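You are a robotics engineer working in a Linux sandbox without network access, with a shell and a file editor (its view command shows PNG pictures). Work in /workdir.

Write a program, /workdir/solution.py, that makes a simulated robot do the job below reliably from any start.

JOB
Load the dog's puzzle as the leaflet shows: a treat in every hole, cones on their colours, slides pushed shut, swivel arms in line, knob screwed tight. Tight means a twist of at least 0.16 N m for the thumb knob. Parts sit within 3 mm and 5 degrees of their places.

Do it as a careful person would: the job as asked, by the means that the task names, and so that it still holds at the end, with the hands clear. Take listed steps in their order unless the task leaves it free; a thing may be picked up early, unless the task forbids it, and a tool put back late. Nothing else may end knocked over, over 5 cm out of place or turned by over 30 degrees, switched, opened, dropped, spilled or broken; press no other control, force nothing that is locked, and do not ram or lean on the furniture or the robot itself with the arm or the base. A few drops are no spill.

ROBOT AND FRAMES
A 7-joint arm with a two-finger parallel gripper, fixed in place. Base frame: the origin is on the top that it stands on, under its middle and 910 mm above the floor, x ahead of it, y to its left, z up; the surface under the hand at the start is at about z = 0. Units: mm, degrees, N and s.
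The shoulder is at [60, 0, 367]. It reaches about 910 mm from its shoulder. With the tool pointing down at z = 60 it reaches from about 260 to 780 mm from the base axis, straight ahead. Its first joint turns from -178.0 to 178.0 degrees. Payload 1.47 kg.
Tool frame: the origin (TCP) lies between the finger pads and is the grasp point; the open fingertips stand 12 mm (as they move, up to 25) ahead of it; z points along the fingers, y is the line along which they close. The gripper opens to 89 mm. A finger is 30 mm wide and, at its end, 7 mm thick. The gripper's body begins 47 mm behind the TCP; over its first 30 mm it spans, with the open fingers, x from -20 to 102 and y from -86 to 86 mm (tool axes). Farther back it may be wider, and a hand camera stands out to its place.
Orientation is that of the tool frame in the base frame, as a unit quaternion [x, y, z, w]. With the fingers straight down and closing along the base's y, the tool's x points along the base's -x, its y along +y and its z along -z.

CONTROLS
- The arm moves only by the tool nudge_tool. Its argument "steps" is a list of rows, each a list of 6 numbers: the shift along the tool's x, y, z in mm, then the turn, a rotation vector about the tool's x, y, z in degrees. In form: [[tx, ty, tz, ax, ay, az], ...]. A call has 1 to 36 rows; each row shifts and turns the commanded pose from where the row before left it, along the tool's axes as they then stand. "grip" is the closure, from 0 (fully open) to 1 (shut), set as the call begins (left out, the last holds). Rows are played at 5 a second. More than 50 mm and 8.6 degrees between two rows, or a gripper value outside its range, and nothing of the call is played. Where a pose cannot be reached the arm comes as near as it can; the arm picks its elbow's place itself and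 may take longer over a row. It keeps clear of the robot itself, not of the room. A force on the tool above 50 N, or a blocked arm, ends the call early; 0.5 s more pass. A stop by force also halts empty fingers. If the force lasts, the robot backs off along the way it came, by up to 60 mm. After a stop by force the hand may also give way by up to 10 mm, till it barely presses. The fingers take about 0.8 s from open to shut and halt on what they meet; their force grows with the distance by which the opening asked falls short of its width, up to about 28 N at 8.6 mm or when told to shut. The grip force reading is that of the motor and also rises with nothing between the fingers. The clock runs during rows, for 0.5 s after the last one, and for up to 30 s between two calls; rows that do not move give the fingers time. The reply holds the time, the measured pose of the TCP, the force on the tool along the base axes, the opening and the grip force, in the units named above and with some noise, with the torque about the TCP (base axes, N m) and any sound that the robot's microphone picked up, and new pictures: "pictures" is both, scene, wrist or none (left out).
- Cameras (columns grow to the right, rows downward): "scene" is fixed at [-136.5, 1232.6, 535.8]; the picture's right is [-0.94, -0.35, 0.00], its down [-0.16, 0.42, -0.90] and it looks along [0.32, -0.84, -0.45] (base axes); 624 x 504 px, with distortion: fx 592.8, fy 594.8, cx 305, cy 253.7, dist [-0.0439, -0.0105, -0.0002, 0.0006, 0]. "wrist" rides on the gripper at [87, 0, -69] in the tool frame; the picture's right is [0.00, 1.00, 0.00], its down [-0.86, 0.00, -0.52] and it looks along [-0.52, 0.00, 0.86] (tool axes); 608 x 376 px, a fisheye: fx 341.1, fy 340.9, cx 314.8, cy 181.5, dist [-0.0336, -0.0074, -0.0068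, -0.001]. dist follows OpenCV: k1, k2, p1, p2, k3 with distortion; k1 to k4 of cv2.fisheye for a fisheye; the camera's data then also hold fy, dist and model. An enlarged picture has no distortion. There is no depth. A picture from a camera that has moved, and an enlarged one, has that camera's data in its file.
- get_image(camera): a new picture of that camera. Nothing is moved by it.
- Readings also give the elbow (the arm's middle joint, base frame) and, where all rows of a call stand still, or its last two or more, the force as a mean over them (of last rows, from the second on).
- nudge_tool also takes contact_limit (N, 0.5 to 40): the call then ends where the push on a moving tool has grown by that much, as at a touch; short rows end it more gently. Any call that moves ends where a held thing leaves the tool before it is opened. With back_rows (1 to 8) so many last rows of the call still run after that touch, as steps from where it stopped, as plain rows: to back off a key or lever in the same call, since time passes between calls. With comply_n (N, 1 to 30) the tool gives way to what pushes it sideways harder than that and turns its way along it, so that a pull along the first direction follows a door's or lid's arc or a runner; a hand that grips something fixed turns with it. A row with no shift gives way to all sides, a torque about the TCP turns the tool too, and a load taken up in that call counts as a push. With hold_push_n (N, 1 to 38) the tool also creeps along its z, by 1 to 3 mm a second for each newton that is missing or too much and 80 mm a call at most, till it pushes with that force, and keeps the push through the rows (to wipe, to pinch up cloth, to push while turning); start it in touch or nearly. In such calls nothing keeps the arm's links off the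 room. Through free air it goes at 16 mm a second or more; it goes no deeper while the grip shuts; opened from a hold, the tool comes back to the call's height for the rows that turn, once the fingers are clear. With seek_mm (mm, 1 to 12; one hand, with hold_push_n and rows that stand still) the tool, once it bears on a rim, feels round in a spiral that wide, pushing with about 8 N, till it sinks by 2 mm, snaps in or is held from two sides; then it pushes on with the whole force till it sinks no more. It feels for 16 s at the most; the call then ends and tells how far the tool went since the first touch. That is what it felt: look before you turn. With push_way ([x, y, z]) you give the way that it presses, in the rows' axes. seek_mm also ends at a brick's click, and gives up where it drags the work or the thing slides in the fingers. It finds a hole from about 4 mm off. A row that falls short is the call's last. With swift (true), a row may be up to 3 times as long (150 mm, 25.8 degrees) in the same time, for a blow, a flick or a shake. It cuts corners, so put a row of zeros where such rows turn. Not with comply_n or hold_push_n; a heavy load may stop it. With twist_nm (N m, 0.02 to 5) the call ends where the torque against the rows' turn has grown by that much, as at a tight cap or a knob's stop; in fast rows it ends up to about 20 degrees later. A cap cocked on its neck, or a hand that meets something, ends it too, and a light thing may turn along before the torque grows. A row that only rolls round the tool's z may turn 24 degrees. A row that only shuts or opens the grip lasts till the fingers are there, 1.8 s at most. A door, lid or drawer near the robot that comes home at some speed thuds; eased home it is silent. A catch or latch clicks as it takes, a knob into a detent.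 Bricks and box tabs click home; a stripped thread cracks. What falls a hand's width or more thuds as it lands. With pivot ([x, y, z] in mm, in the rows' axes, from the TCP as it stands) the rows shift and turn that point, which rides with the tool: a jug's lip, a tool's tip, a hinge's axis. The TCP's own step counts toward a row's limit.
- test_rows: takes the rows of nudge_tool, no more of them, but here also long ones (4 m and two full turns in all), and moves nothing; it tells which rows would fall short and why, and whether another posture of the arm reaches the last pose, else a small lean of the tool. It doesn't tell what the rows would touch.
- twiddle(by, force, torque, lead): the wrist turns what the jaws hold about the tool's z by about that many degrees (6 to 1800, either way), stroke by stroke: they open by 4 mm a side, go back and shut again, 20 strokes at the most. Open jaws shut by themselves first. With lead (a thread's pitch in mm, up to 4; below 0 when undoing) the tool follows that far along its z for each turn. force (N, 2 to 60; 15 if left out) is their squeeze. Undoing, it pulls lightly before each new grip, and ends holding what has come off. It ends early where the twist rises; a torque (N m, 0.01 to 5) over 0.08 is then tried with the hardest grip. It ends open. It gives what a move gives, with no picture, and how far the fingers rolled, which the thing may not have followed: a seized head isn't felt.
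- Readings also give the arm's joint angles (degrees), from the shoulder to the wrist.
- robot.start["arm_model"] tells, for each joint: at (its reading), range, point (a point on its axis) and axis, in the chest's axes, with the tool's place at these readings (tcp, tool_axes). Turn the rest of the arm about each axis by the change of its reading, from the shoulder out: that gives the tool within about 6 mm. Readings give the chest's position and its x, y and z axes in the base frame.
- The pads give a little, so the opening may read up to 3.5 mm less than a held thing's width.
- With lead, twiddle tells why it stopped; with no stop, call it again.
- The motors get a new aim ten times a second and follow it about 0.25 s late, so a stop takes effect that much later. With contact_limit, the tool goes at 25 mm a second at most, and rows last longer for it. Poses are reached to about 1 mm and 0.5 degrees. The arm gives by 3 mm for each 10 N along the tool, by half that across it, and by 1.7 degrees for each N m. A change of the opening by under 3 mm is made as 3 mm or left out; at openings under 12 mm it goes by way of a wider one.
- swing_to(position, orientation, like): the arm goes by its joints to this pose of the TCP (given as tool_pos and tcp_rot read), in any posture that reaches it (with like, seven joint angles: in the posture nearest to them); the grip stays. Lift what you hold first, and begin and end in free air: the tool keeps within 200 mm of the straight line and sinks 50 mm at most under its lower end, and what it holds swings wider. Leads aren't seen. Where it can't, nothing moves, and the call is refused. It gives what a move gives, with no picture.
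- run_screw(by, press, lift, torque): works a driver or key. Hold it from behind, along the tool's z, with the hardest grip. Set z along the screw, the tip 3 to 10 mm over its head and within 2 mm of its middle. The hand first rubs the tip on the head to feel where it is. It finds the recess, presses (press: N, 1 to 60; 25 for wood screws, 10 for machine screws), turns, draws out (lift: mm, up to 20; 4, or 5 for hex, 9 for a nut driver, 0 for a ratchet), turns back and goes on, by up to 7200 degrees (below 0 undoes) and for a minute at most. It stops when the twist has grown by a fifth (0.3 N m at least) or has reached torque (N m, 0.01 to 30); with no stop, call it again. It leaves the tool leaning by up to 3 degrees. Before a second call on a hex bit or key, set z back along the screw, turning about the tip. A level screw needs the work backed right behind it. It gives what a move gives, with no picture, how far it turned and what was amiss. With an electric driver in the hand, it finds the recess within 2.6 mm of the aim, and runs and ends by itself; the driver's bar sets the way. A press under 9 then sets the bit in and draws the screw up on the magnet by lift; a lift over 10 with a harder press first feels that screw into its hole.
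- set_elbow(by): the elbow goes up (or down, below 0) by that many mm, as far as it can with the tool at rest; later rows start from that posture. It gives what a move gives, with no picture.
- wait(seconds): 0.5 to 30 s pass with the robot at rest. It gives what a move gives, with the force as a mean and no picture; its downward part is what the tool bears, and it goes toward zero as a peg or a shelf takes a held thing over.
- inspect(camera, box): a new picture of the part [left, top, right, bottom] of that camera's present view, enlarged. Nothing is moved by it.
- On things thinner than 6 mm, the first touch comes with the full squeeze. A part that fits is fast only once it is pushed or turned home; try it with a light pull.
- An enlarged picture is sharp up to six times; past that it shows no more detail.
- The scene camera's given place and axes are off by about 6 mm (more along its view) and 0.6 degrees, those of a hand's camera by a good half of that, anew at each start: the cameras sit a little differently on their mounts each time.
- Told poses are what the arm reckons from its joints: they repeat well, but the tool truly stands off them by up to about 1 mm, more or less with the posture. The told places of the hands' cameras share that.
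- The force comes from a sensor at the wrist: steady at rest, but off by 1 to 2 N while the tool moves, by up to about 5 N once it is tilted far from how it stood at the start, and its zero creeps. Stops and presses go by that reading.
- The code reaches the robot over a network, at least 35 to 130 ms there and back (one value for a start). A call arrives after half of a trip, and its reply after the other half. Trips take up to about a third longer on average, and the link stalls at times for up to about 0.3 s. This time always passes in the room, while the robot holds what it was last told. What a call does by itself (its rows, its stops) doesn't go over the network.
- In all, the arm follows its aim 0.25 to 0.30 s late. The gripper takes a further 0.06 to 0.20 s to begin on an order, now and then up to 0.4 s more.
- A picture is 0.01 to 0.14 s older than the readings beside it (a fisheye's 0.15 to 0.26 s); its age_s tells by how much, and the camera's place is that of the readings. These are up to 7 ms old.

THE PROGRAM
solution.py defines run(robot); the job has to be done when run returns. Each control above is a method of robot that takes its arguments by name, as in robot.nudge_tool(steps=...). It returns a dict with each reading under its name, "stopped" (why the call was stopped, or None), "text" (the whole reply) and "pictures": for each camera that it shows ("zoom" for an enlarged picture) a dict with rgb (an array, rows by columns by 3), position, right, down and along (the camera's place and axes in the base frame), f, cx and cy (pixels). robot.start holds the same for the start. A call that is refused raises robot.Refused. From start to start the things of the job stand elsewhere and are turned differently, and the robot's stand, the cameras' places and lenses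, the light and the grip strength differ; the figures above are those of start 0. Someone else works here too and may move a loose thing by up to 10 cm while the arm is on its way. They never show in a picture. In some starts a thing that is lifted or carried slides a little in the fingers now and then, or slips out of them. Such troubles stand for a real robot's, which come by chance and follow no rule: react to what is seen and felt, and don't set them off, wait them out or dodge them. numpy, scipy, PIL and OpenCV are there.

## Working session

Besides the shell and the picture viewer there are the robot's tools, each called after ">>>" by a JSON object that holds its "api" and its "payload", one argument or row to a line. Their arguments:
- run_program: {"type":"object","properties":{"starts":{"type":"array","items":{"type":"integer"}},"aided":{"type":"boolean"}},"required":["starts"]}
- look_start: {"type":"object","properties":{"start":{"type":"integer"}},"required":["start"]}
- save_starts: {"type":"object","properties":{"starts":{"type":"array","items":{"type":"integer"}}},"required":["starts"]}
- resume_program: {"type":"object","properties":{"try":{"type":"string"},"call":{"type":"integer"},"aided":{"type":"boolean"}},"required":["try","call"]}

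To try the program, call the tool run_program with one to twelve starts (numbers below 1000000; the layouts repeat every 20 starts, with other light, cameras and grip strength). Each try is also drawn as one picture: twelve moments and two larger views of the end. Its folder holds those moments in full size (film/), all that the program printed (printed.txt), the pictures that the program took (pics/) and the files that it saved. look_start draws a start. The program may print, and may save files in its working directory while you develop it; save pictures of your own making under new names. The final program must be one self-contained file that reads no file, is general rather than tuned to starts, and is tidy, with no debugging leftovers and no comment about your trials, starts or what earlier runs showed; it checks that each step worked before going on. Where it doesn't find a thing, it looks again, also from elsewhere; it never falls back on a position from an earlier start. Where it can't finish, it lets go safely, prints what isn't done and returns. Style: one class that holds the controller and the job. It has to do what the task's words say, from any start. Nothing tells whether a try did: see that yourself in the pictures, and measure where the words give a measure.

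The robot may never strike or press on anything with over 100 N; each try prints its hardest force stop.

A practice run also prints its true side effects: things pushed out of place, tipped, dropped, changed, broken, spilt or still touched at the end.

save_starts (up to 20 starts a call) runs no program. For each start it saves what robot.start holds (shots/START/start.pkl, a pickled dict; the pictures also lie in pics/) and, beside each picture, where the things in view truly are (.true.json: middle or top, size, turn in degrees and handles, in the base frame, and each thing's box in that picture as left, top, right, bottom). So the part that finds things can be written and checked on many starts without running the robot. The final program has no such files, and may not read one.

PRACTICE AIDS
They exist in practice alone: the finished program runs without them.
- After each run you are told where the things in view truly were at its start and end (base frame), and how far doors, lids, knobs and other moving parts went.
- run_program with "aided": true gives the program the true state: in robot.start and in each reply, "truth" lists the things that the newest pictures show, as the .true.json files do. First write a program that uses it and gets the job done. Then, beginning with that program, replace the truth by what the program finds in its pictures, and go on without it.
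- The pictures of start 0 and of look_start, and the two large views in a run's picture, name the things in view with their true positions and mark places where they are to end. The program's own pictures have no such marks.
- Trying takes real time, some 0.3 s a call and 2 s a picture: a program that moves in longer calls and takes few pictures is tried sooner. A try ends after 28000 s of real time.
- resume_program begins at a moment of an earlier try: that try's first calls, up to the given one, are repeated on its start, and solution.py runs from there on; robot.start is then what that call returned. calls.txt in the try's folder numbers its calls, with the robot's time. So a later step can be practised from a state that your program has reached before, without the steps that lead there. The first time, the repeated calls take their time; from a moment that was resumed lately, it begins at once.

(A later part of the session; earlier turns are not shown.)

View /workdir/pics/b.png

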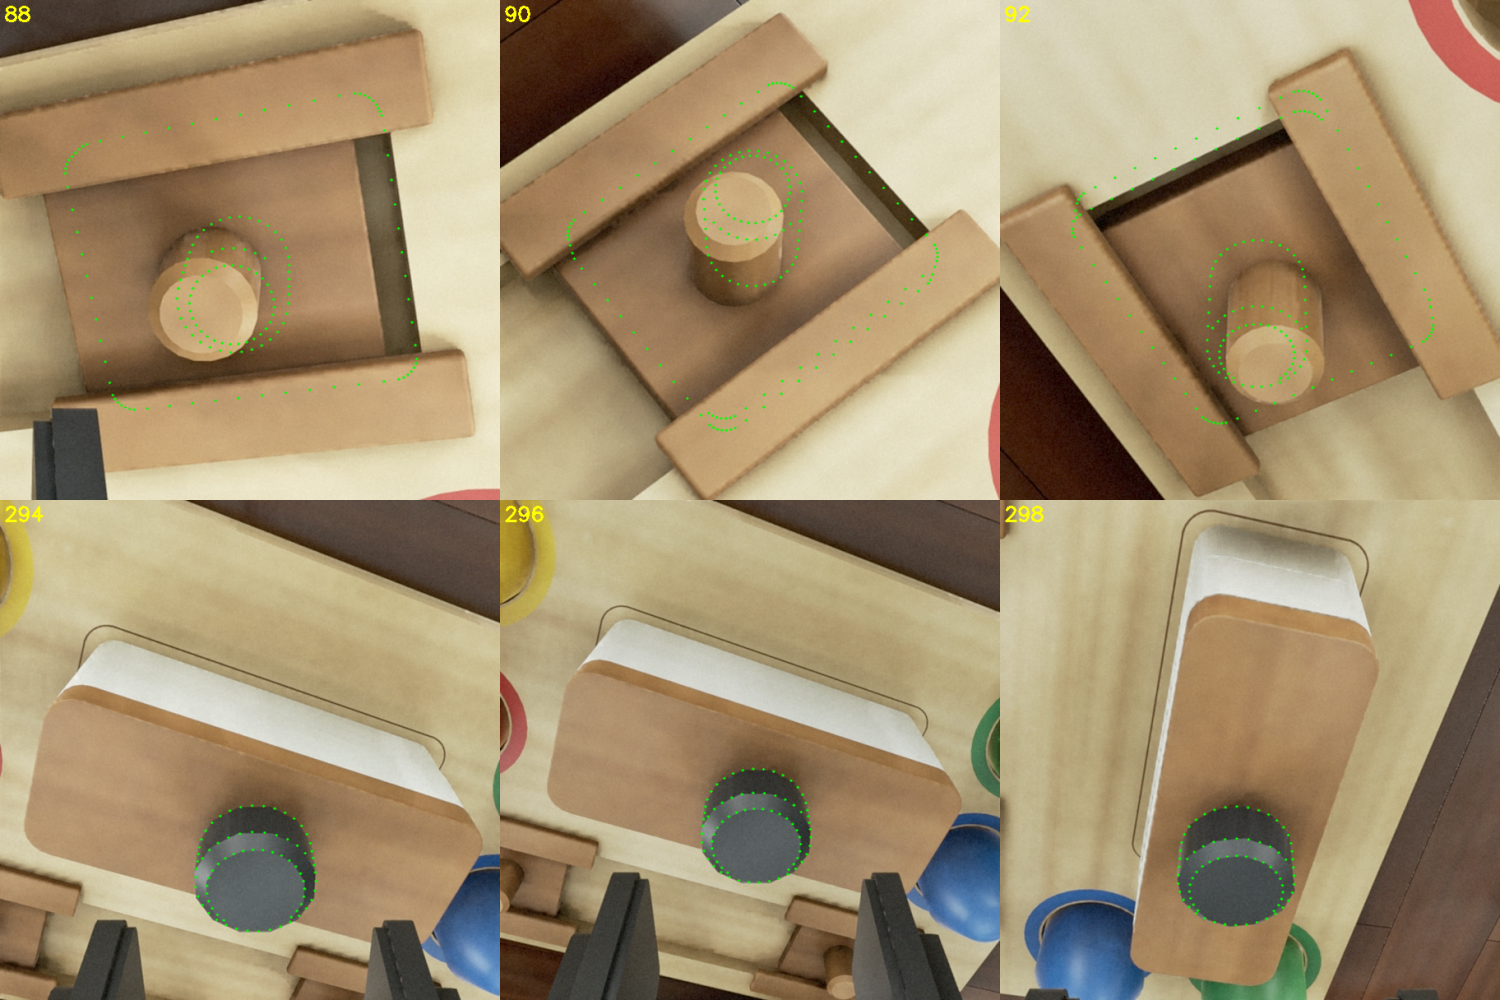

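View /workdir/pics/a.png

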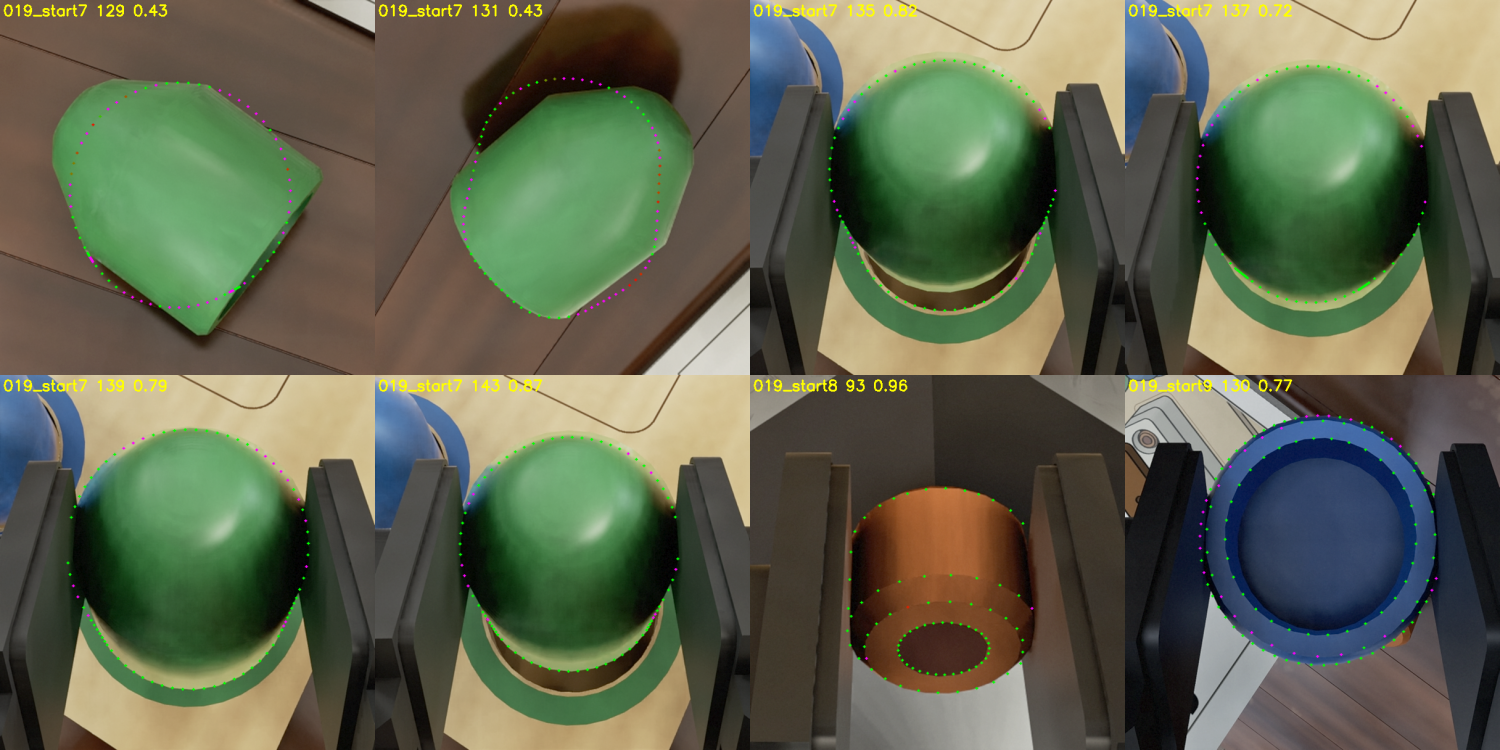

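```bash
cd /workdir && wc -l src/*.py && cat build.sh && cat src/a_head.py src/c_move.py
```

```text
  243 src/a_head.py
  322 src/b_see.py
  326 src/c_move.py
  267 src/d_scene.py
  194 src/e_plan.py
  403 src/f_job.py
 1755 total
#!/bin/bash
# ./build.sh [experiment.py]: final.py = the program; solution.py = program + debug hooks (+ experiment); ./build.sh final: solution.py = program
cd /workdir; cat src/a_head.py src/c_move.py src/b_see.py src/d_scene.py $(ls src/[e-z]_*.py 2>/dev/null) > final.py
if [ "$1" = final ]; then cp final.py solution.py; else cat final.py dbg.py ${1:-x_full.py} > solution.py; fi
python -c "import ast;ast.parse(open('solution.py').read())"
"""Loads the dog's puzzle as its leaflet shows, guided by the wrist camera.

The robot surveys the counter, calibrates its camera on the puzzle's base and then
fetches part after part: it measures the part, plans a grasp that suits both the
pick and the seat, measures the part again in the fingers, seats it by touch and
looks whether it sits. Lengths are in mm, angles in degrees, poses are 4x4 matrices.
"""
from itertools import islice
from types import SimpleNamespace as Record

import cv2
import numpy as np
from scipy import ndimage
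from scipy.spatial.transform import Rotation

X, Y, Z = np.eye(3)


def shift(x=0.0, y=0.0, z=0.0):
    """Translations; the arguments broadcast."""
    offset = np.stack(np.broadcast_arrays(x, y, z), -1)
    pose = np.zeros(offset.shape[:-1] + (4, 4)) + np.eye(4)
    pose[..., :3, 3] = offset
    return pose


def turn(axis, angle):
    """Rotations about a unit axis through the origin; the angle broadcasts."""
    cross = np.zeros((4, 4))
    cross[:3, :3] = np.cross(np.eye(3), axis)
    angle = np.radians(angle)[..., None, None]
    return np.eye(4) + np.sin(angle) * cross + (1 - np.cos(angle)) * (cross @ cross)


def step(vector):
    """The pose for a shift and a rotation vector, six numbers."""
    pose = shift(*vector[:3])
    pose[:3, :3] = Rotation.from_rotvec(vector[3:], degrees=True).as_matrix()
    return pose


def gap(start, end):
    """Shift and rotation vector from one pose to another, along the base axes."""
    spin = Rotation.from_matrix(end[..., :3, :3] @ start[..., :3, :3].swapaxes(-1, -2))
    return np.concatenate([end[..., :3, 3] - start[..., :3, 3], spin.as_rotvec(degrees=True)], -1)


def moved(pose, vector):
    """The pose after a shift and a turn about its own origin, along the base axes."""
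    return shift(*pose[:3, 3]) @ step(vector) @ shift(*-pose[:3, 3]) @ pose


def between(start, end, length, angle):
    """The poses on the straight way to an end pose, at most that length and angle apart."""
    way = gap(start, end)
    count = int(max(norm(way[:3]) / length, norm(way[3:]) / angle)) + 1
    return np.array([moved(start, way * index / count) for index in range(1, count + 1)])


def carry(pose, points):
    return points @ pose[..., :3, :3].swapaxes(-1, -2) + pose[..., None, :3, 3]


def norm(vectors):
    return np.linalg.norm(vectors, axis=-1)


def unit(vectors):
    return vectors / (norm(vectors)[..., None] + 1e-12)


def tilt(pose):
    """The angle between a pose's z axis and the vertical."""
    return np.degrees(np.arccos(np.clip(pose[..., 2, 2], -1, 1)))


def heading(vector):
    return np.degrees(np.arctan2(vector[..., 1], vector[..., 0]))


def dotted(starts, ends, left, right, sharp):
    """Points along edges, as rows: place, direction, both faces' normals, length, sharpness."""
    lengths = norm(ends - starts)
    counts = np.ceil(lengths / 4).astype(int)
    edge = np.repeat(np.arange(len(counts)), counts)
    along = np.concatenate([(np.arange(n) + 0.5) / n for n in counts])[:, None]
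    run = (ends - starts)[edge]
    return np.c_[starts[edge] + along * run, unit(run), left[edge], right[edge],
                 lengths[edge] / counts[edge], sharp[edge]]


def solid(profile, core=(0, 0), at=(0, 0), sides=32):
    """A convex body: a profile of (radius, height) swept round a rectangle of half sizes core."""
    radius, height = np.array(profile, float).T
    angle = (np.arange(sides) + 0.5) * 2 * np.pi / sides
    spoke = np.c_[np.cos(angle), np.sin(angle)]
    plan = at + np.sign(spoke) * core + radius[:, None, None] * spoke
    rings = np.dstack([plan, np.repeat(height[:, None], sides, 1)])
    out, up = np.r_[0, np.diff(height), 0][:, None], np.r_[-1, -np.diff(radius), 1][:, None]
    facing = angle + np.pi / sides
    faces = unit(np.dstack([out * np.cos(facing), out * np.sin(facing), up + 0 * facing]))
    starts = np.r_[rings, rings[:-1]].reshape(-1, 3)
    ends = np.r_[np.roll(rings, -1, 1), rings[1:]].reshape(-1, 3)
    left = np.r_[faces[:-1], np.roll(faces[1:-1], 1, 1)].reshape(-1, 3)
    right = np.r_[faces[1:], faces[1:-1]].reshape(-1, 3)
    normals = np.unique(faces.reshape(-1, 3).round(9), axis=0)
    corners = rings.reshape(-1, 3)
    return Record(corners=corners, normals=normals, offsets=(corners @ normals.T).max(0),
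                  edges=dotted(starts, ends, left, right, (left * right).sum(1) < 0.75))


def block(x0, x1, y0, y1, z0, z1):
    return solid([(0, z0), (0, z1)], (abs(x1 - x0) / 2, abs(y1 - y0) / 2),
                 ((x0 + x1) / 2, (y0 + y1) / 2), 4)


def mark(x, y, z, facing=1):
    """The edge points of a line through some points of a level face: a rim or a painted line."""
    points = np.stack(np.broadcast_arrays(x, y, z), -1)
    normals = np.tile(facing * Z, (len(points) - 1, 1))
    return dotted(points[:-1], points[1:], normals, normals, np.ones(len(normals)))


def circle(radius, x, y, z, facing=1):
    angle = np.linspace(0, 2 * np.pi, 33)
    return mark(x + radius * np.cos(angle), y + radius * np.sin(angle), z, facing)


def shape(solids, marks=(), seen_from=-1, **traits):
    """A thing made of convex bodies; its edges below the height seen_from are not used."""
    corners = np.vstack([body.corners for body in solids])
    edges = np.vstack([body.edges for body in solids] + list(marks))
    return Record(solids=solids, corners=corners, middle=(corners.min(0) + corners.max(0)) / 2,
                  edges=edges[edges[:, 2] > seen_from], **traits)


def part_model(solids, marks=(), round=True, squeeze=8, spins=(0,), aside=(0, 2.5, 5, 8, 11),
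               span=0, lowest=-99, rests=(0,), rights=0, count=1, **traits):
    """A part, standing on z = 0, and how it may be held.

    width: between the pads, of which they are asked for squeeze less; side, span: the heights and
    the half length where they can bear; spins: their directions; aside: how far they may be off its
    axis; lowest: the height that they must stay above; rests: the tilts in which it may be found;
    rights: the tilt from which it falls back on its foot; count: how many there are.
    """
    return shape(solids, marks, round=round, squeeze=squeeze, spins=spins, span=span, lowest=lowest,
                 aside=np.unique(np.r_[aside, np.negative(aside)]), rests=rests, rights=rights,
                 count=count, **traits)


def seat_for(kind, name, pose, rim, entries=None, fall=0):
    """A part's place: rim is the top of what it has to pass, fall how far it may be let fall.

    The entries are poses in which it is set down, to be pushed or screwed home from there.
    """
    entries = pose[None] if entries is None else entries
    return Record(kind=kind, name=name, pose=pose, rim=rim, entries=entries, fall=fall)


# The puzzle, in the frame of its base: x along the long side, y away from the channel.
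DECK, CHANNEL_Y, CHANNEL_FLOOR, POST_Y, POST_TOP = 34.0, -66.0, 26.0, 40.0, 104.2
RINGS = {'blue': (110, 5), 'green': (110, 70), 'yellow': (-110, 70), 'red': (-110, 5)}
BASE = shape(
    [solid([(8.2, 0), (8.2, DECK)], (141.8, 96.8)),
     solid([(4, DECK), (4, POST_TOP - 1), (3, POST_TOP)], at=(0, POST_Y), sides=16)]
    + [block(45.3 * i, 111.9 * i, CHANNEL_Y + 18.15 * j, CHANNEL_Y + 31.9 * j, DECK, DECK + 3.3)
       for i in (-1, 1) for j in (-1, 1)],
    [circle(radius, *place, DECK) for colour, place in RINGS.items()
     for radius in (21.7 if colour == 'yellow' else 22.75, 28.4)]
    + [mark((-42, 42), CHANNEL_Y + side, DECK) for side in (-23.5, 23.6)],
    seen_from=DECK - 0.1, round=False)
CHANNEL = block(-105, 105, CHANNEL_Y - 23, CHANNEL_Y + 23, 0, CHANNEL_FLOOR)
WELLS = ([solid([(28, DECK - 5), (28, DECK)], at=place, sides=16) for place in RINGS.values()]
         + [solid([(14, 20), (14, CHANNEL_FLOOR)], at=(x, CHANNEL_Y), sides=16) for x in (-80, 80)])
KNOB_TWIST, KNOB_LEAD = 0.25, 1.25      # N m, with a margin over the 0.16 asked for; mm a turn
BASE_TINT = np.array([1.42, 1.0, 0.42])  # of its wood, in linear light

PARTS = {
    'arm': part_model(
        [solid([(8.2, 0), (8.2, 23)], (51.8, 14.8))],
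        [circle(4.5, 0, 0, 23), circle(14.9, -36, 0, 23), circle(14.9, 36, 0, 23)],
        colour='white', round=False, width=46, side=(0, 23), span=48, aside=(0, 15, 30), count=2),
    'lid': part_model(
        [solid([(8.2, 0), (8.2, 11.8)], (51.7, 14.8))], [circle(4.5, 0, 0, 11.8)],
        colour='brown', round=False, width=46, side=(0, 12), span=48, aside=(0, 15, 30)),
    'slide': part_model(
        [solid([(4, 0), (4, 6.8)], (21, 19)), solid([(8, 6.8), (8, 26), (6, 28)])],
        colour='brown', round=False, width=16, squeeze=3.7, side=(7, 26), spins=range(0, 180, 30),
        aside=(0, 4, 8), lowest=9, count=2),
    'treat': part_model(
        [solid([(9, 0), (11, 2), (11, 14), (9, 16)], sides=24)], [circle(5.15, 0, 0, 16)],
        colour='brown', width=22, squeeze=2.5, side=(2, 14), rests=(0, 38, 90), rights=28, count=10),
    'knob': part_model(
        [solid([(8.7, 0), (8.7, 5)]), solid([(8.7, 5), (14.7, 7), (14.7, 20), (11.75, 23)])],
        [circle(4.1, 0, 0, 0, -1)],
        colour='black', width=29.5, side=(7, 20), rests=(0, 60, 90, 180), rights=8),
    **{colour: part_model(
        [solid([(19.6, 0), (21, 1.6), (21, 30), (11, 46), (6, 50)])], [circle(16.4, 0, 0, 0, -1)],
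        colour=colour, width=42, squeeze=4, side=(2, 30), aside=(0, 4, 8, 12),
        rests=(0, 18, 90, 122), rights=15) for colour in RINGS},
}


def leaflet():
    """The seats, in the order in which the leaflet fills them."""
    sides = (('left', -1), ('right', 1))
    for colour, (x, y) in RINGS.items():
        yield seat_for('treat', f'treat under the {colour} cone', shift(x, y, 18.3), DECK, fall=20)
    for side, sign in sides:
        yield seat_for('treat', f'treat under the {side} slide', shift(sign * 80, CHANNEL_Y, 8),
                       CHANNEL_FLOOR, fall=28)
    for side, sign in sides:
        yield seat_for('slide', f'{side} slide', shift(sign * 80.3, CHANNEL_Y, CHANNEL_FLOOR), DECK,
                       shift(sign * np.array([15, 0, -15]), CHANNEL_Y, CHANNEL_FLOOR))
    for colour, (x, y) in RINGS.items():
        yield seat_for(colour, f'{colour} cone', shift(x, y, 24), DECK)
    for tier, z in (('lower', DECK), ('upper', DECK + 23)):
        yield seat_for('arm', f'{tier} swivel arm', shift(0, POST_Y, z), POST_TOP)
        for side, sign in sides:
            yield seat_for('treat', f'{side} treat in the {tier} arm',
                           shift(sign * 36, POST_Y, z + 4.7), z + 23, fall=22)
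    yield seat_for('lid', 'lid', shift(0, POST_Y, DECK + 46), POST_TOP)
    yield seat_for('knob', 'knob', shift(0, POST_Y, DECK + 58), POST_TOP,
                   shift(0, POST_Y, POST_TOP - 2)[None])


# The robot's own stand and its hand behind the fingers (tool frame).
POLE, POLE_CLEARANCE, REACH = (-110, 170), 125, 910
PLATE = block(-138, 138, -130, 216, 68.5, 102)
PLATE_AND_BELOW = block(-138, 138, -130, 216, -50, 102)
STAND = [solid([(107, 0), (107, 20)]), solid([(65, 100), (65, 430)], at=(60, 0)),
         solid([(45, 100), (45, 900)], at=POLE)]
PALM = [block(-20, 20, -52, 52, -77, -47), block(-37, 37, -50, 50, -150, -77),
        block(74, 110, -14, 14, -98, -62), block(37, 74, -6, 6, -135, -85),
        block(-62, -37, -16, 16, -135, -95), block(-40, 40, -56, 56, -190, -150)]
FULL_OPENING, PLAY = 88.7, 8.0      # PLAY: how much wider than a part the fingers open
BLOCKED = 1e4                       # the cost of what can't be done
GOOD_FIT, FAIR_FIT = 0.8, 0.6       # shares of a model's edges found in the pictures
GRAZING = 0.2                       # the sine of the angle under which a face counts as edge-on
CREDIBLE = 1.35                     # the merit from which a sighting is taken for a real part
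MAT_HEIGHT, PARTS_HEIGHT, CLUTTER_HEIGHT = 10.0, 70.0, 340.0
FLIP = np.diag([1.0, -1.0, -1.0, 1.0])
MAP_CORNER, MAP_SIZE = np.array([-450.0, -900.0]), (1380, 1800)


class PuzzleLoader:
    """The controller and the job."""

    def __init__(self, robot):
        self.robot, self.state, self.at_rest = robot, robot.start, None
        self.aim = self.tool()              # the pose last commanded
        self.hand_eye = np.eye(4)           # correction of the camera's mount, in the tool frame
        self.balance = np.ones(3, np.float32)
        self.counter_warmth = 0.03
        self.base = self.held = None
        self.loose, self.seated = [], []
        self.balked = []                    # tool poses that proved to be out of reach
        self.ground = np.zeros(MAP_SIZE, np.float32)
        self.elbow_room = np.full(MAP_SIZE, 500, np.float32)    # distance to bulky things
        self.tabletop = self.in_view = self.in_the_open = None
        self.lens = self.record(robot.start['pictures']['wrist'])
        model, chest = robot.start['arm_model'], shift(*robot.start['chest position'])
        chest[:3, :3] = np.transpose(robot.start['chest axes'])
        tcp = shift(*model['tcp'])
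        tcp[:3, :3] = Rotation.from_matrix(np.transpose(model['tool_axes'])).as_matrix()
        self.arm = Record(at=np.array(model['at']), limits=np.transpose(model['range']),
                          points=carry(chest, np.array(model['point'])), tool=chest @ tcp,
                          axes=unit(np.array(model['axis']) @ chest[:3, :3].T))
        self.shoulder = self.arm.points[0]
        self.redraw()

    # ---------------------------------------------------------------- the arm and the hand

    def tool(self):
        pose = shift(*self.state['tool_pos'])
        pose[:3, :3] = Rotation.from_quat(self.state['tcp_rot']).as_matrix()
        return pose

    @staticmethod
    def fingertip(opening):
        """How far the fingertips stand ahead of the TCP; they swing on links."""
        return np.sqrt(57.4 ** 2 - (opening - 17) ** 2 / 4) - 32.2

    def fingers(self, opening):
        tip, half = self.fingertip(opening), opening / 2
        return [body for side in (-1, 1) for body in (
            block(-15, 15, side * half, side * (half + 7), tip - 39, tip),
            block(-9, 9, side * (half + 7), side * (half + 14), tip - 39, tip - 11),
            block(-15, 15, side * (half + 1), side * (half + 18), tip - 52, tip - 39),
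            block(-15, 15, side * (half - 8), side * (half + 42), tip - 100, tip - 52))]

    def forward(self, joints):
        """Tool poses, and the joints' places and axes, for rows of joint angles."""
        frames, places, axes = np.eye(4) + np.zeros((len(joints), 1, 1)), [], []
        for point, axis, angle in zip(self.arm.points, self.arm.axes, (joints - self.arm.at).T):
            places.append(frames[:, :3, :3] @ point + frames[:, :3, 3])
            axes.append(frames[:, :3, :3] @ axis)
            frames = frames @ (shift(*point) @ turn(axis, angle) @ shift(*-point))
        return frames @ self.arm.tool, np.stack(places, 1), np.stack(axes, 1)

    def inverse(self, poses, seed=None):
        """Elbow-up joint angles for rows of tool poses, and whether they reach them."""
        if seed is None:
            joints = np.tile([0.0, 10, 0, 120, 0, 50, 0], (len(poses), 1))
            joints[:, 0] = heading(poses[:, :3, 3] - 200 * poses[:, :3, 2] - self.shoulder)
            rest = self.forward(joints)[0][:, :3, :3].swapaxes(1, 2) @ poses[:, :3, :3]
            joints[:, 6] = np.degrees(np.arctan2(rest[:, 1, 0] - rest[:, 0, 1],
                                                 rest[:, 0, 0] + rest[:, 1, 1]))
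        else:
            joints = seed + np.zeros((len(poses), 7))
        freedom = np.array([1, 1, 0.15, 1, 1, 1, 1])
        low, high = self.arm.limits + np.array([[2], [-2]])
        low[3] = 33                         # short of the stretched elbow
        for _ in range(30):
            now, places, axes = self.forward(joints)
            error = gap(now, poses) * [1, 1, 1, 3.5, 3.5, 3.5]
            slope = np.dstack([np.radians(np.cross(axes, now[:, None, :3, 3] - places)), 3.5 * axes])
            slope = slope * freedom[:, None]
            pull = np.linalg.solve(slope.swapaxes(1, 2) @ slope + 0.02 * np.eye(6), error[..., None])
            change = freedom * (slope @ pull)[..., 0]
            change /= np.maximum(1, abs(change).max(1, keepdims=True) / 20)
            joints = np.clip(joints + change, low, high)
            if abs(change).max() < 0.02:
                break
        return joints, norm(error) < 1

    def line(self, goals, pace=40.0, **options):
        """Moves the tool straight to a pose or through several, pace mm a row; False if stopped."""
        poses = [self.aim]
        for goal in np.reshape(goals, (-1, 4, 4)):
            poses += list(between(poses[-1], goal, pace, 6))
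        while len(poses) > 1:
            rows = [gap(np.eye(4), np.linalg.inv(before) @ after).tolist()
                    for before, after in zip(poses, poses[1:37])]
            self.state = self.robot.nudge_tool(steps=rows, **options)
            poses = poses[len(rows):]
            self.aim = poses[0]
            if self.state['stopped'] or norm(gap(self.tool(), self.aim)) > 12:
                self.aim = self.tool()
                return False
        return True

    def feel(self, goal, pace=5.0, force=4.0):
        """A slow straight move that ends at the first touch; False if it did touch."""
        return self.line(goal, pace, contact_limit=force)

    def rise(self, height):
        """Lifts the hand, stepping out from under the stand's plate first."""
        for pose in self.detour(self.aim):
            self.feel(pose, force=8)
        return self.line(shift(z=height) @ self.aim, 15)

    def trim(self, goal):
        """Works off the arm's own positioning error."""
        for _ in range(3):
            error = gap(self.tool(), goal)
            if norm(error[:2]) < 0.25 and abs(error[2]) < 0.5 and norm(error[3:]) < 0.35:
                return
            self.feel(moved(self.aim, 0.8 * error))

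    def open_to(self, opening):
        grip = float(np.clip(1 - opening / FULL_OPENING, 0, 1))
        self.state = self.robot.nudge_tool(steps=[[0.0] * 6], grip=grip)

    def legs(self, start, end):
        """The way between two (pose, posture) stops: straight if the hand hardly turns, or else
        by the joints, in legs short enough to stay near the straight line."""
        (first, one), (last, other) = start, end
        straight = norm(gap(first, last)[3:]) < 15 and abs(other[0] - one[0]) < 12
        if straight:
            poses = between(first, last, 30, 4)
            joints = np.linspace(one, other, len(poses) + 1)[1:]
        else:
            joints = np.linspace(one, other, int(abs(other - one).max() / 5) + 5)[1:]
            poses = np.r_[self.forward(joints[:-1])[0], last[None]]
        rising = straight and unit((last - first)[:3, 3])[2] > 0.95
        hazard, tight = self.hazard(np.r_[first[None], poses], np.r_[one[None], joints], rising)
        tight = tight[1:] | tight[:-1]
        return [Record(poses=poses[part], posture=joints[part[-1]], straight=straight,
                       tight=tight[part], cost=(hazard[1:] + 1.5 * tight)[part].sum())
                for part in np.array_split(np.arange(len(poses)), abs(other[0] - one[0]) // 65 + 1)]

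    def follow(self, leg):
        """Moves along a leg: briskly in the open, by touch where there is little room."""
        tight = leg.tight
        if not (leg.straight or tight.any()):
            goal = leg.poses[-1]
            try:
                self.state = self.robot.swing_to(
                    position=goal[:3, 3].tolist(), like=leg.posture.tolist(),
                    orientation=Rotation.from_matrix(goal[:3, :3]).as_quat().tolist())
                self.aim = self.tool() if self.state['stopped'] else goal
                return not self.state['stopped']
            except self.robot.Refused:
                tight = ~tight
        trail = np.r_[self.aim[None], leg.poses]
        for run in np.split(np.arange(len(tight)), np.flatnonzero(np.diff(tight)) + 1):
            if not (self.feel(leg.poses[run], 30, 10) if tight[run[0]] else self.line(leg.poses[run])):
                self.line(trail[max(norm(gap(self.aim, trail)).argmin() - 1, 0)], 5)
                return False
        return True

    def travel(self, goal):
        """Takes the hand to a pose through free air, as high as the way needs; False if it can't."""
        (end,), (reached,) = self.inverse(goal[None])
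        if not reached:
            return False
        start, top = np.array(self.state['joint angles']), max(self.aim[2, 3], goal[2, 3])
        best, route = np.inf, None
        for extra, level in enumerate([None, *np.minimum(top + np.arange(0, 360, 40), max(top, 440))]):
            if 6 * extra >= best:
                break
            stops = [] if level is None else [*self.above(self.aim, start, level),
                                              *self.above(goal, end, level)]
            stops = [(self.aim, start), *stops, (goal, end)]
            legs = [leg for pair in zip(stops, stops[1:]) for leg in self.legs(*pair)]
            cost = 6 * extra + sum(leg.cost for leg in legs)
            if cost < best:
                best, route = cost, legs
        return all(self.follow(leg) for leg in route)

    def above(self, pose, joints, level):
        """A waypoint over a pose at the given level, moved toward mid reach if need be."""
        if level - pose[2, 3] < 15:
            return []
        radial = (pose[:3, 3] - self.shoulder) * [1, 1, 0]
        offsets = np.linspace(0, 1, 9)[:, None] * (430 * unit(radial) - radial)
        poses = shift(offsets[:, 0], offsets[:, 1], level - pose[2, 3]) @ pose
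        postures, reached = self.inverse(poses, joints)
        reached &= self.cramped(postures) <= max(self.cramped(joints[None])[0], 5)
        return [(poses[index], postures[index]) for index in np.flatnonzero(reached)[:1]]

    # ---------------------------------------------------------------- keeping clear

    def likeliest(self, kind):
        """The most credible loose parts of a kind, as many as must still lie about."""
        left = PARTS[kind].count - sum(seat.kind == kind for seat in self.seated)
        left -= bool(self.held and self.held.kind == kind)
        parts = [part for part in self.loose if part.kind == kind]
        return sorted(parts, key=lambda part: -part.merit)[:left]

    def bodies(self, without=None):
        """The convex bodies of the base and the parts, each with its pose."""
        things = [(self.base, BASE)] if self.base is not None else []
        things += [(self.base @ seat.pose, PARTS[seat.kind]) for seat in self.seated]
        things += [(part.pose, model) for kind, model in PARTS.items()
                   for part in self.likeliest(kind) if part is not without]
        return [(pose, body) for pose, model in things for body in model.solids]

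    def redraw(self, without=None):
        """Draws the height maps (1 mm cells), widened by several margins."""
        heights = self.ground.copy()

        def stamp(pose, body, combine=np.maximum):
            corners = carry(pose, body.corners)
            cells = corners[:, :2] - MAP_CORNER
            low = np.clip(cells.min(0), 0, MAP_SIZE).astype(int)
            patch = heights[low[0]:max(int(cells[:, 0].max()) + 2, 0),
                            low[1]:max(int(cells[:, 1].max()) + 2, 0)]
            if patch.size:
                inside = self.footprint(body, pose, patch.shape, MAP_CORNER + low, 1)
                patch[inside] = combine(patch[inside], corners[:, 2].max())

        for index, (pose, body) in enumerate(self.bodies(without)):
            stamp(pose, body)
            if index == 0 and self.base is not None:
                stamp(self.base, CHANNEL, np.minimum)
        for body in STAND:
            stamp(np.eye(4), body)
        self.heights = {0: heights}
        for narrow, wide in ((0, 2), (2, 6), (6, 12)):
            self.heights[wide] = cv2.dilate(self.heights[narrow], self.disc(wide - narrow))
        for margin in (22, 45):
            coarse = cv2.dilate(self.heights[12][::4, ::4], self.disc((margin - 10) // 4))
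            self.heights[margin] = coarse.repeat(4, 0).repeat(4, 1)

    @staticmethod
    def read(layer, points):
        """A map's values under some points."""
        cells = np.clip((points[..., :2] - MAP_CORNER + 0.5).astype(int), 0, np.array(MAP_SIZE) - 1)
        return layer[cells[..., 0], cells[..., 1]]

    def depth(self, margin, points):
        """How far the deepest of the points lies under the height map with that margin."""
        return (self.read(self.heights[margin], points) - points[..., 2]).max(-1)

    @staticmethod
    def clearance(points, box=PLATE_AND_BELOW):
        """How far the nearest of the points is from a box that stands along the base axes."""
        return norm(points - np.clip(points, box.corners.min(0), box.corners.max(0))).min(-1)

    def crowding(self, points, margin):
        """A cost for points that come within a margin of the bulky things on the counter."""
        room = np.maximum(self.read(self.elbow_room, points), points[..., 2] - CLUTTER_HEIGHT)
        room = room.min(-1)
        return 0.4 * np.maximum(margin - room, 0) + 5 * np.maximum(margin - 22 - room, 0)

    @staticmethod
    def lattice(bodies, spacing):
        """Points on the faces of the bodies' bounding boxes."""
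        points = []
        for body in bodies:
            low, high = body.corners.min(0), body.corners.max(0)
            ticks = [np.linspace(a, b, int(np.ceil((b - a) / spacing)) + 1) for a, b in zip(low, high)]
            box = np.stack(np.meshgrid(*ticks), -1).reshape(-1, 3)
            points.append(box[((box == low) | (box == high)).any(1)])
        return np.vstack(points)

    def hand_points(self, opening):
        """Points on the fingers' ends, and on the rest of the hand."""
        fingers = self.fingers(opening)
        ends = [points for body in fingers[0:2] + fingers[4:6]
                for points in (body.corners, body.edges[:, :3])]
        return (np.vstack(ends),
                self.lattice(fingers[2:4] + fingers[6:8] + PALM, 19))

    def outer_points(self):
        """Points on the hand as it is and on its load, in the tool frame."""
        points = list(self.hand_points(self.state['gripper_width']))
        if self.held:
            points += [carry(self.held.offset, body.edges[::3, :3])
                       for body in PARTS[self.held.kind].solids]
        return np.vstack(points)

    def detour(self, pose):
        """The poses, one higher and one to its side, that lead from under the stand's plate.

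        There are none if the hand and its load can rise as they are.
        """
        points = carry(pose, self.outer_points())
        points = points[points[:, 2] < np.quantile(points[:, 2], 0.6)]
        if self.clearance(points) > 2.5:
            return []
        bearings = turn(Z, np.arange(0, 360, 15))[:, None, :3, 0]
        best, way = np.inf, []
        for height in (0, 2, 4, 8, 12, 16):
            offsets = np.arange(0, 61, 3)[:, None] * bearings + height * Z
            swept = points + offsets[:, :, None]
            free = (self.clearance(swept, PLATE) > 1.5) & (self.depth(0, swept) < -1.2)
            out = np.logical_and.accumulate(free, 1) & (self.clearance(swept) > 6)
            for offset in offsets[out]:
                if norm(offset) + abs(height - 4) < best:
                    best = norm(offset) + abs(height - 4)
                    way = [shift(z=height) @ pose, shift(*offset) @ pose]
        return way

    def cramped(self, joints):
        """A cost for postures that twist the wrist or bring the links near the room or the pole."""
        places = self.forward(joints)[1][:, :, None]
        share = np.linspace(0, 1, 5)[:, None]
        upper, fore, wrist = (places[:, a] + share * (places[:, b] - places[:, a])
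                              for a, b in ((1, 3), (3, 5), (5, 6)))
        links = np.concatenate([fore[:, 2:], wrist], 1)
        pole = norm(np.concatenate([upper, fore], 1)[..., :2] - POLE).min(1)
        return (5 * np.maximum(POLE_CLEARANCE - pole, 0) + self.crowding(links, 70)
                + 0.5 * np.maximum(self.depth(45, links) + 45, 0)
                + np.maximum(50 - self.clearance(links), 0)
                + np.maximum(abs(joints[:, 4]) - 70, 0) / 5)

    def hazard(self, poses, joints, rising=False):
        """A cost for poses in which the hand, its load or the arm pass things closely,
        and in which of them there is too little room to move fast."""
        points, cramped = carry(poses, self.outer_points()), self.cramped(joints)
        plate = self.clearance(points)
        cost = (np.clip(self.depth(22, points) + 20, 0, 20) + self.crowding(points, 30)
                + 10 * np.clip(self.depth(6, points) + 5, 0, 40) + cramped
                + np.maximum(22 - plate, 0) + 50 * np.maximum(6 - plate, 0))
        low = (self.depth(45, points) > -12) | (points[..., 2].min(-1) < PARTS_HEIGHT) | (plate < 30)
        return cost, (self.crowding(points, 50) > 0) | (cramped > 8) | (low & (not rising))
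```

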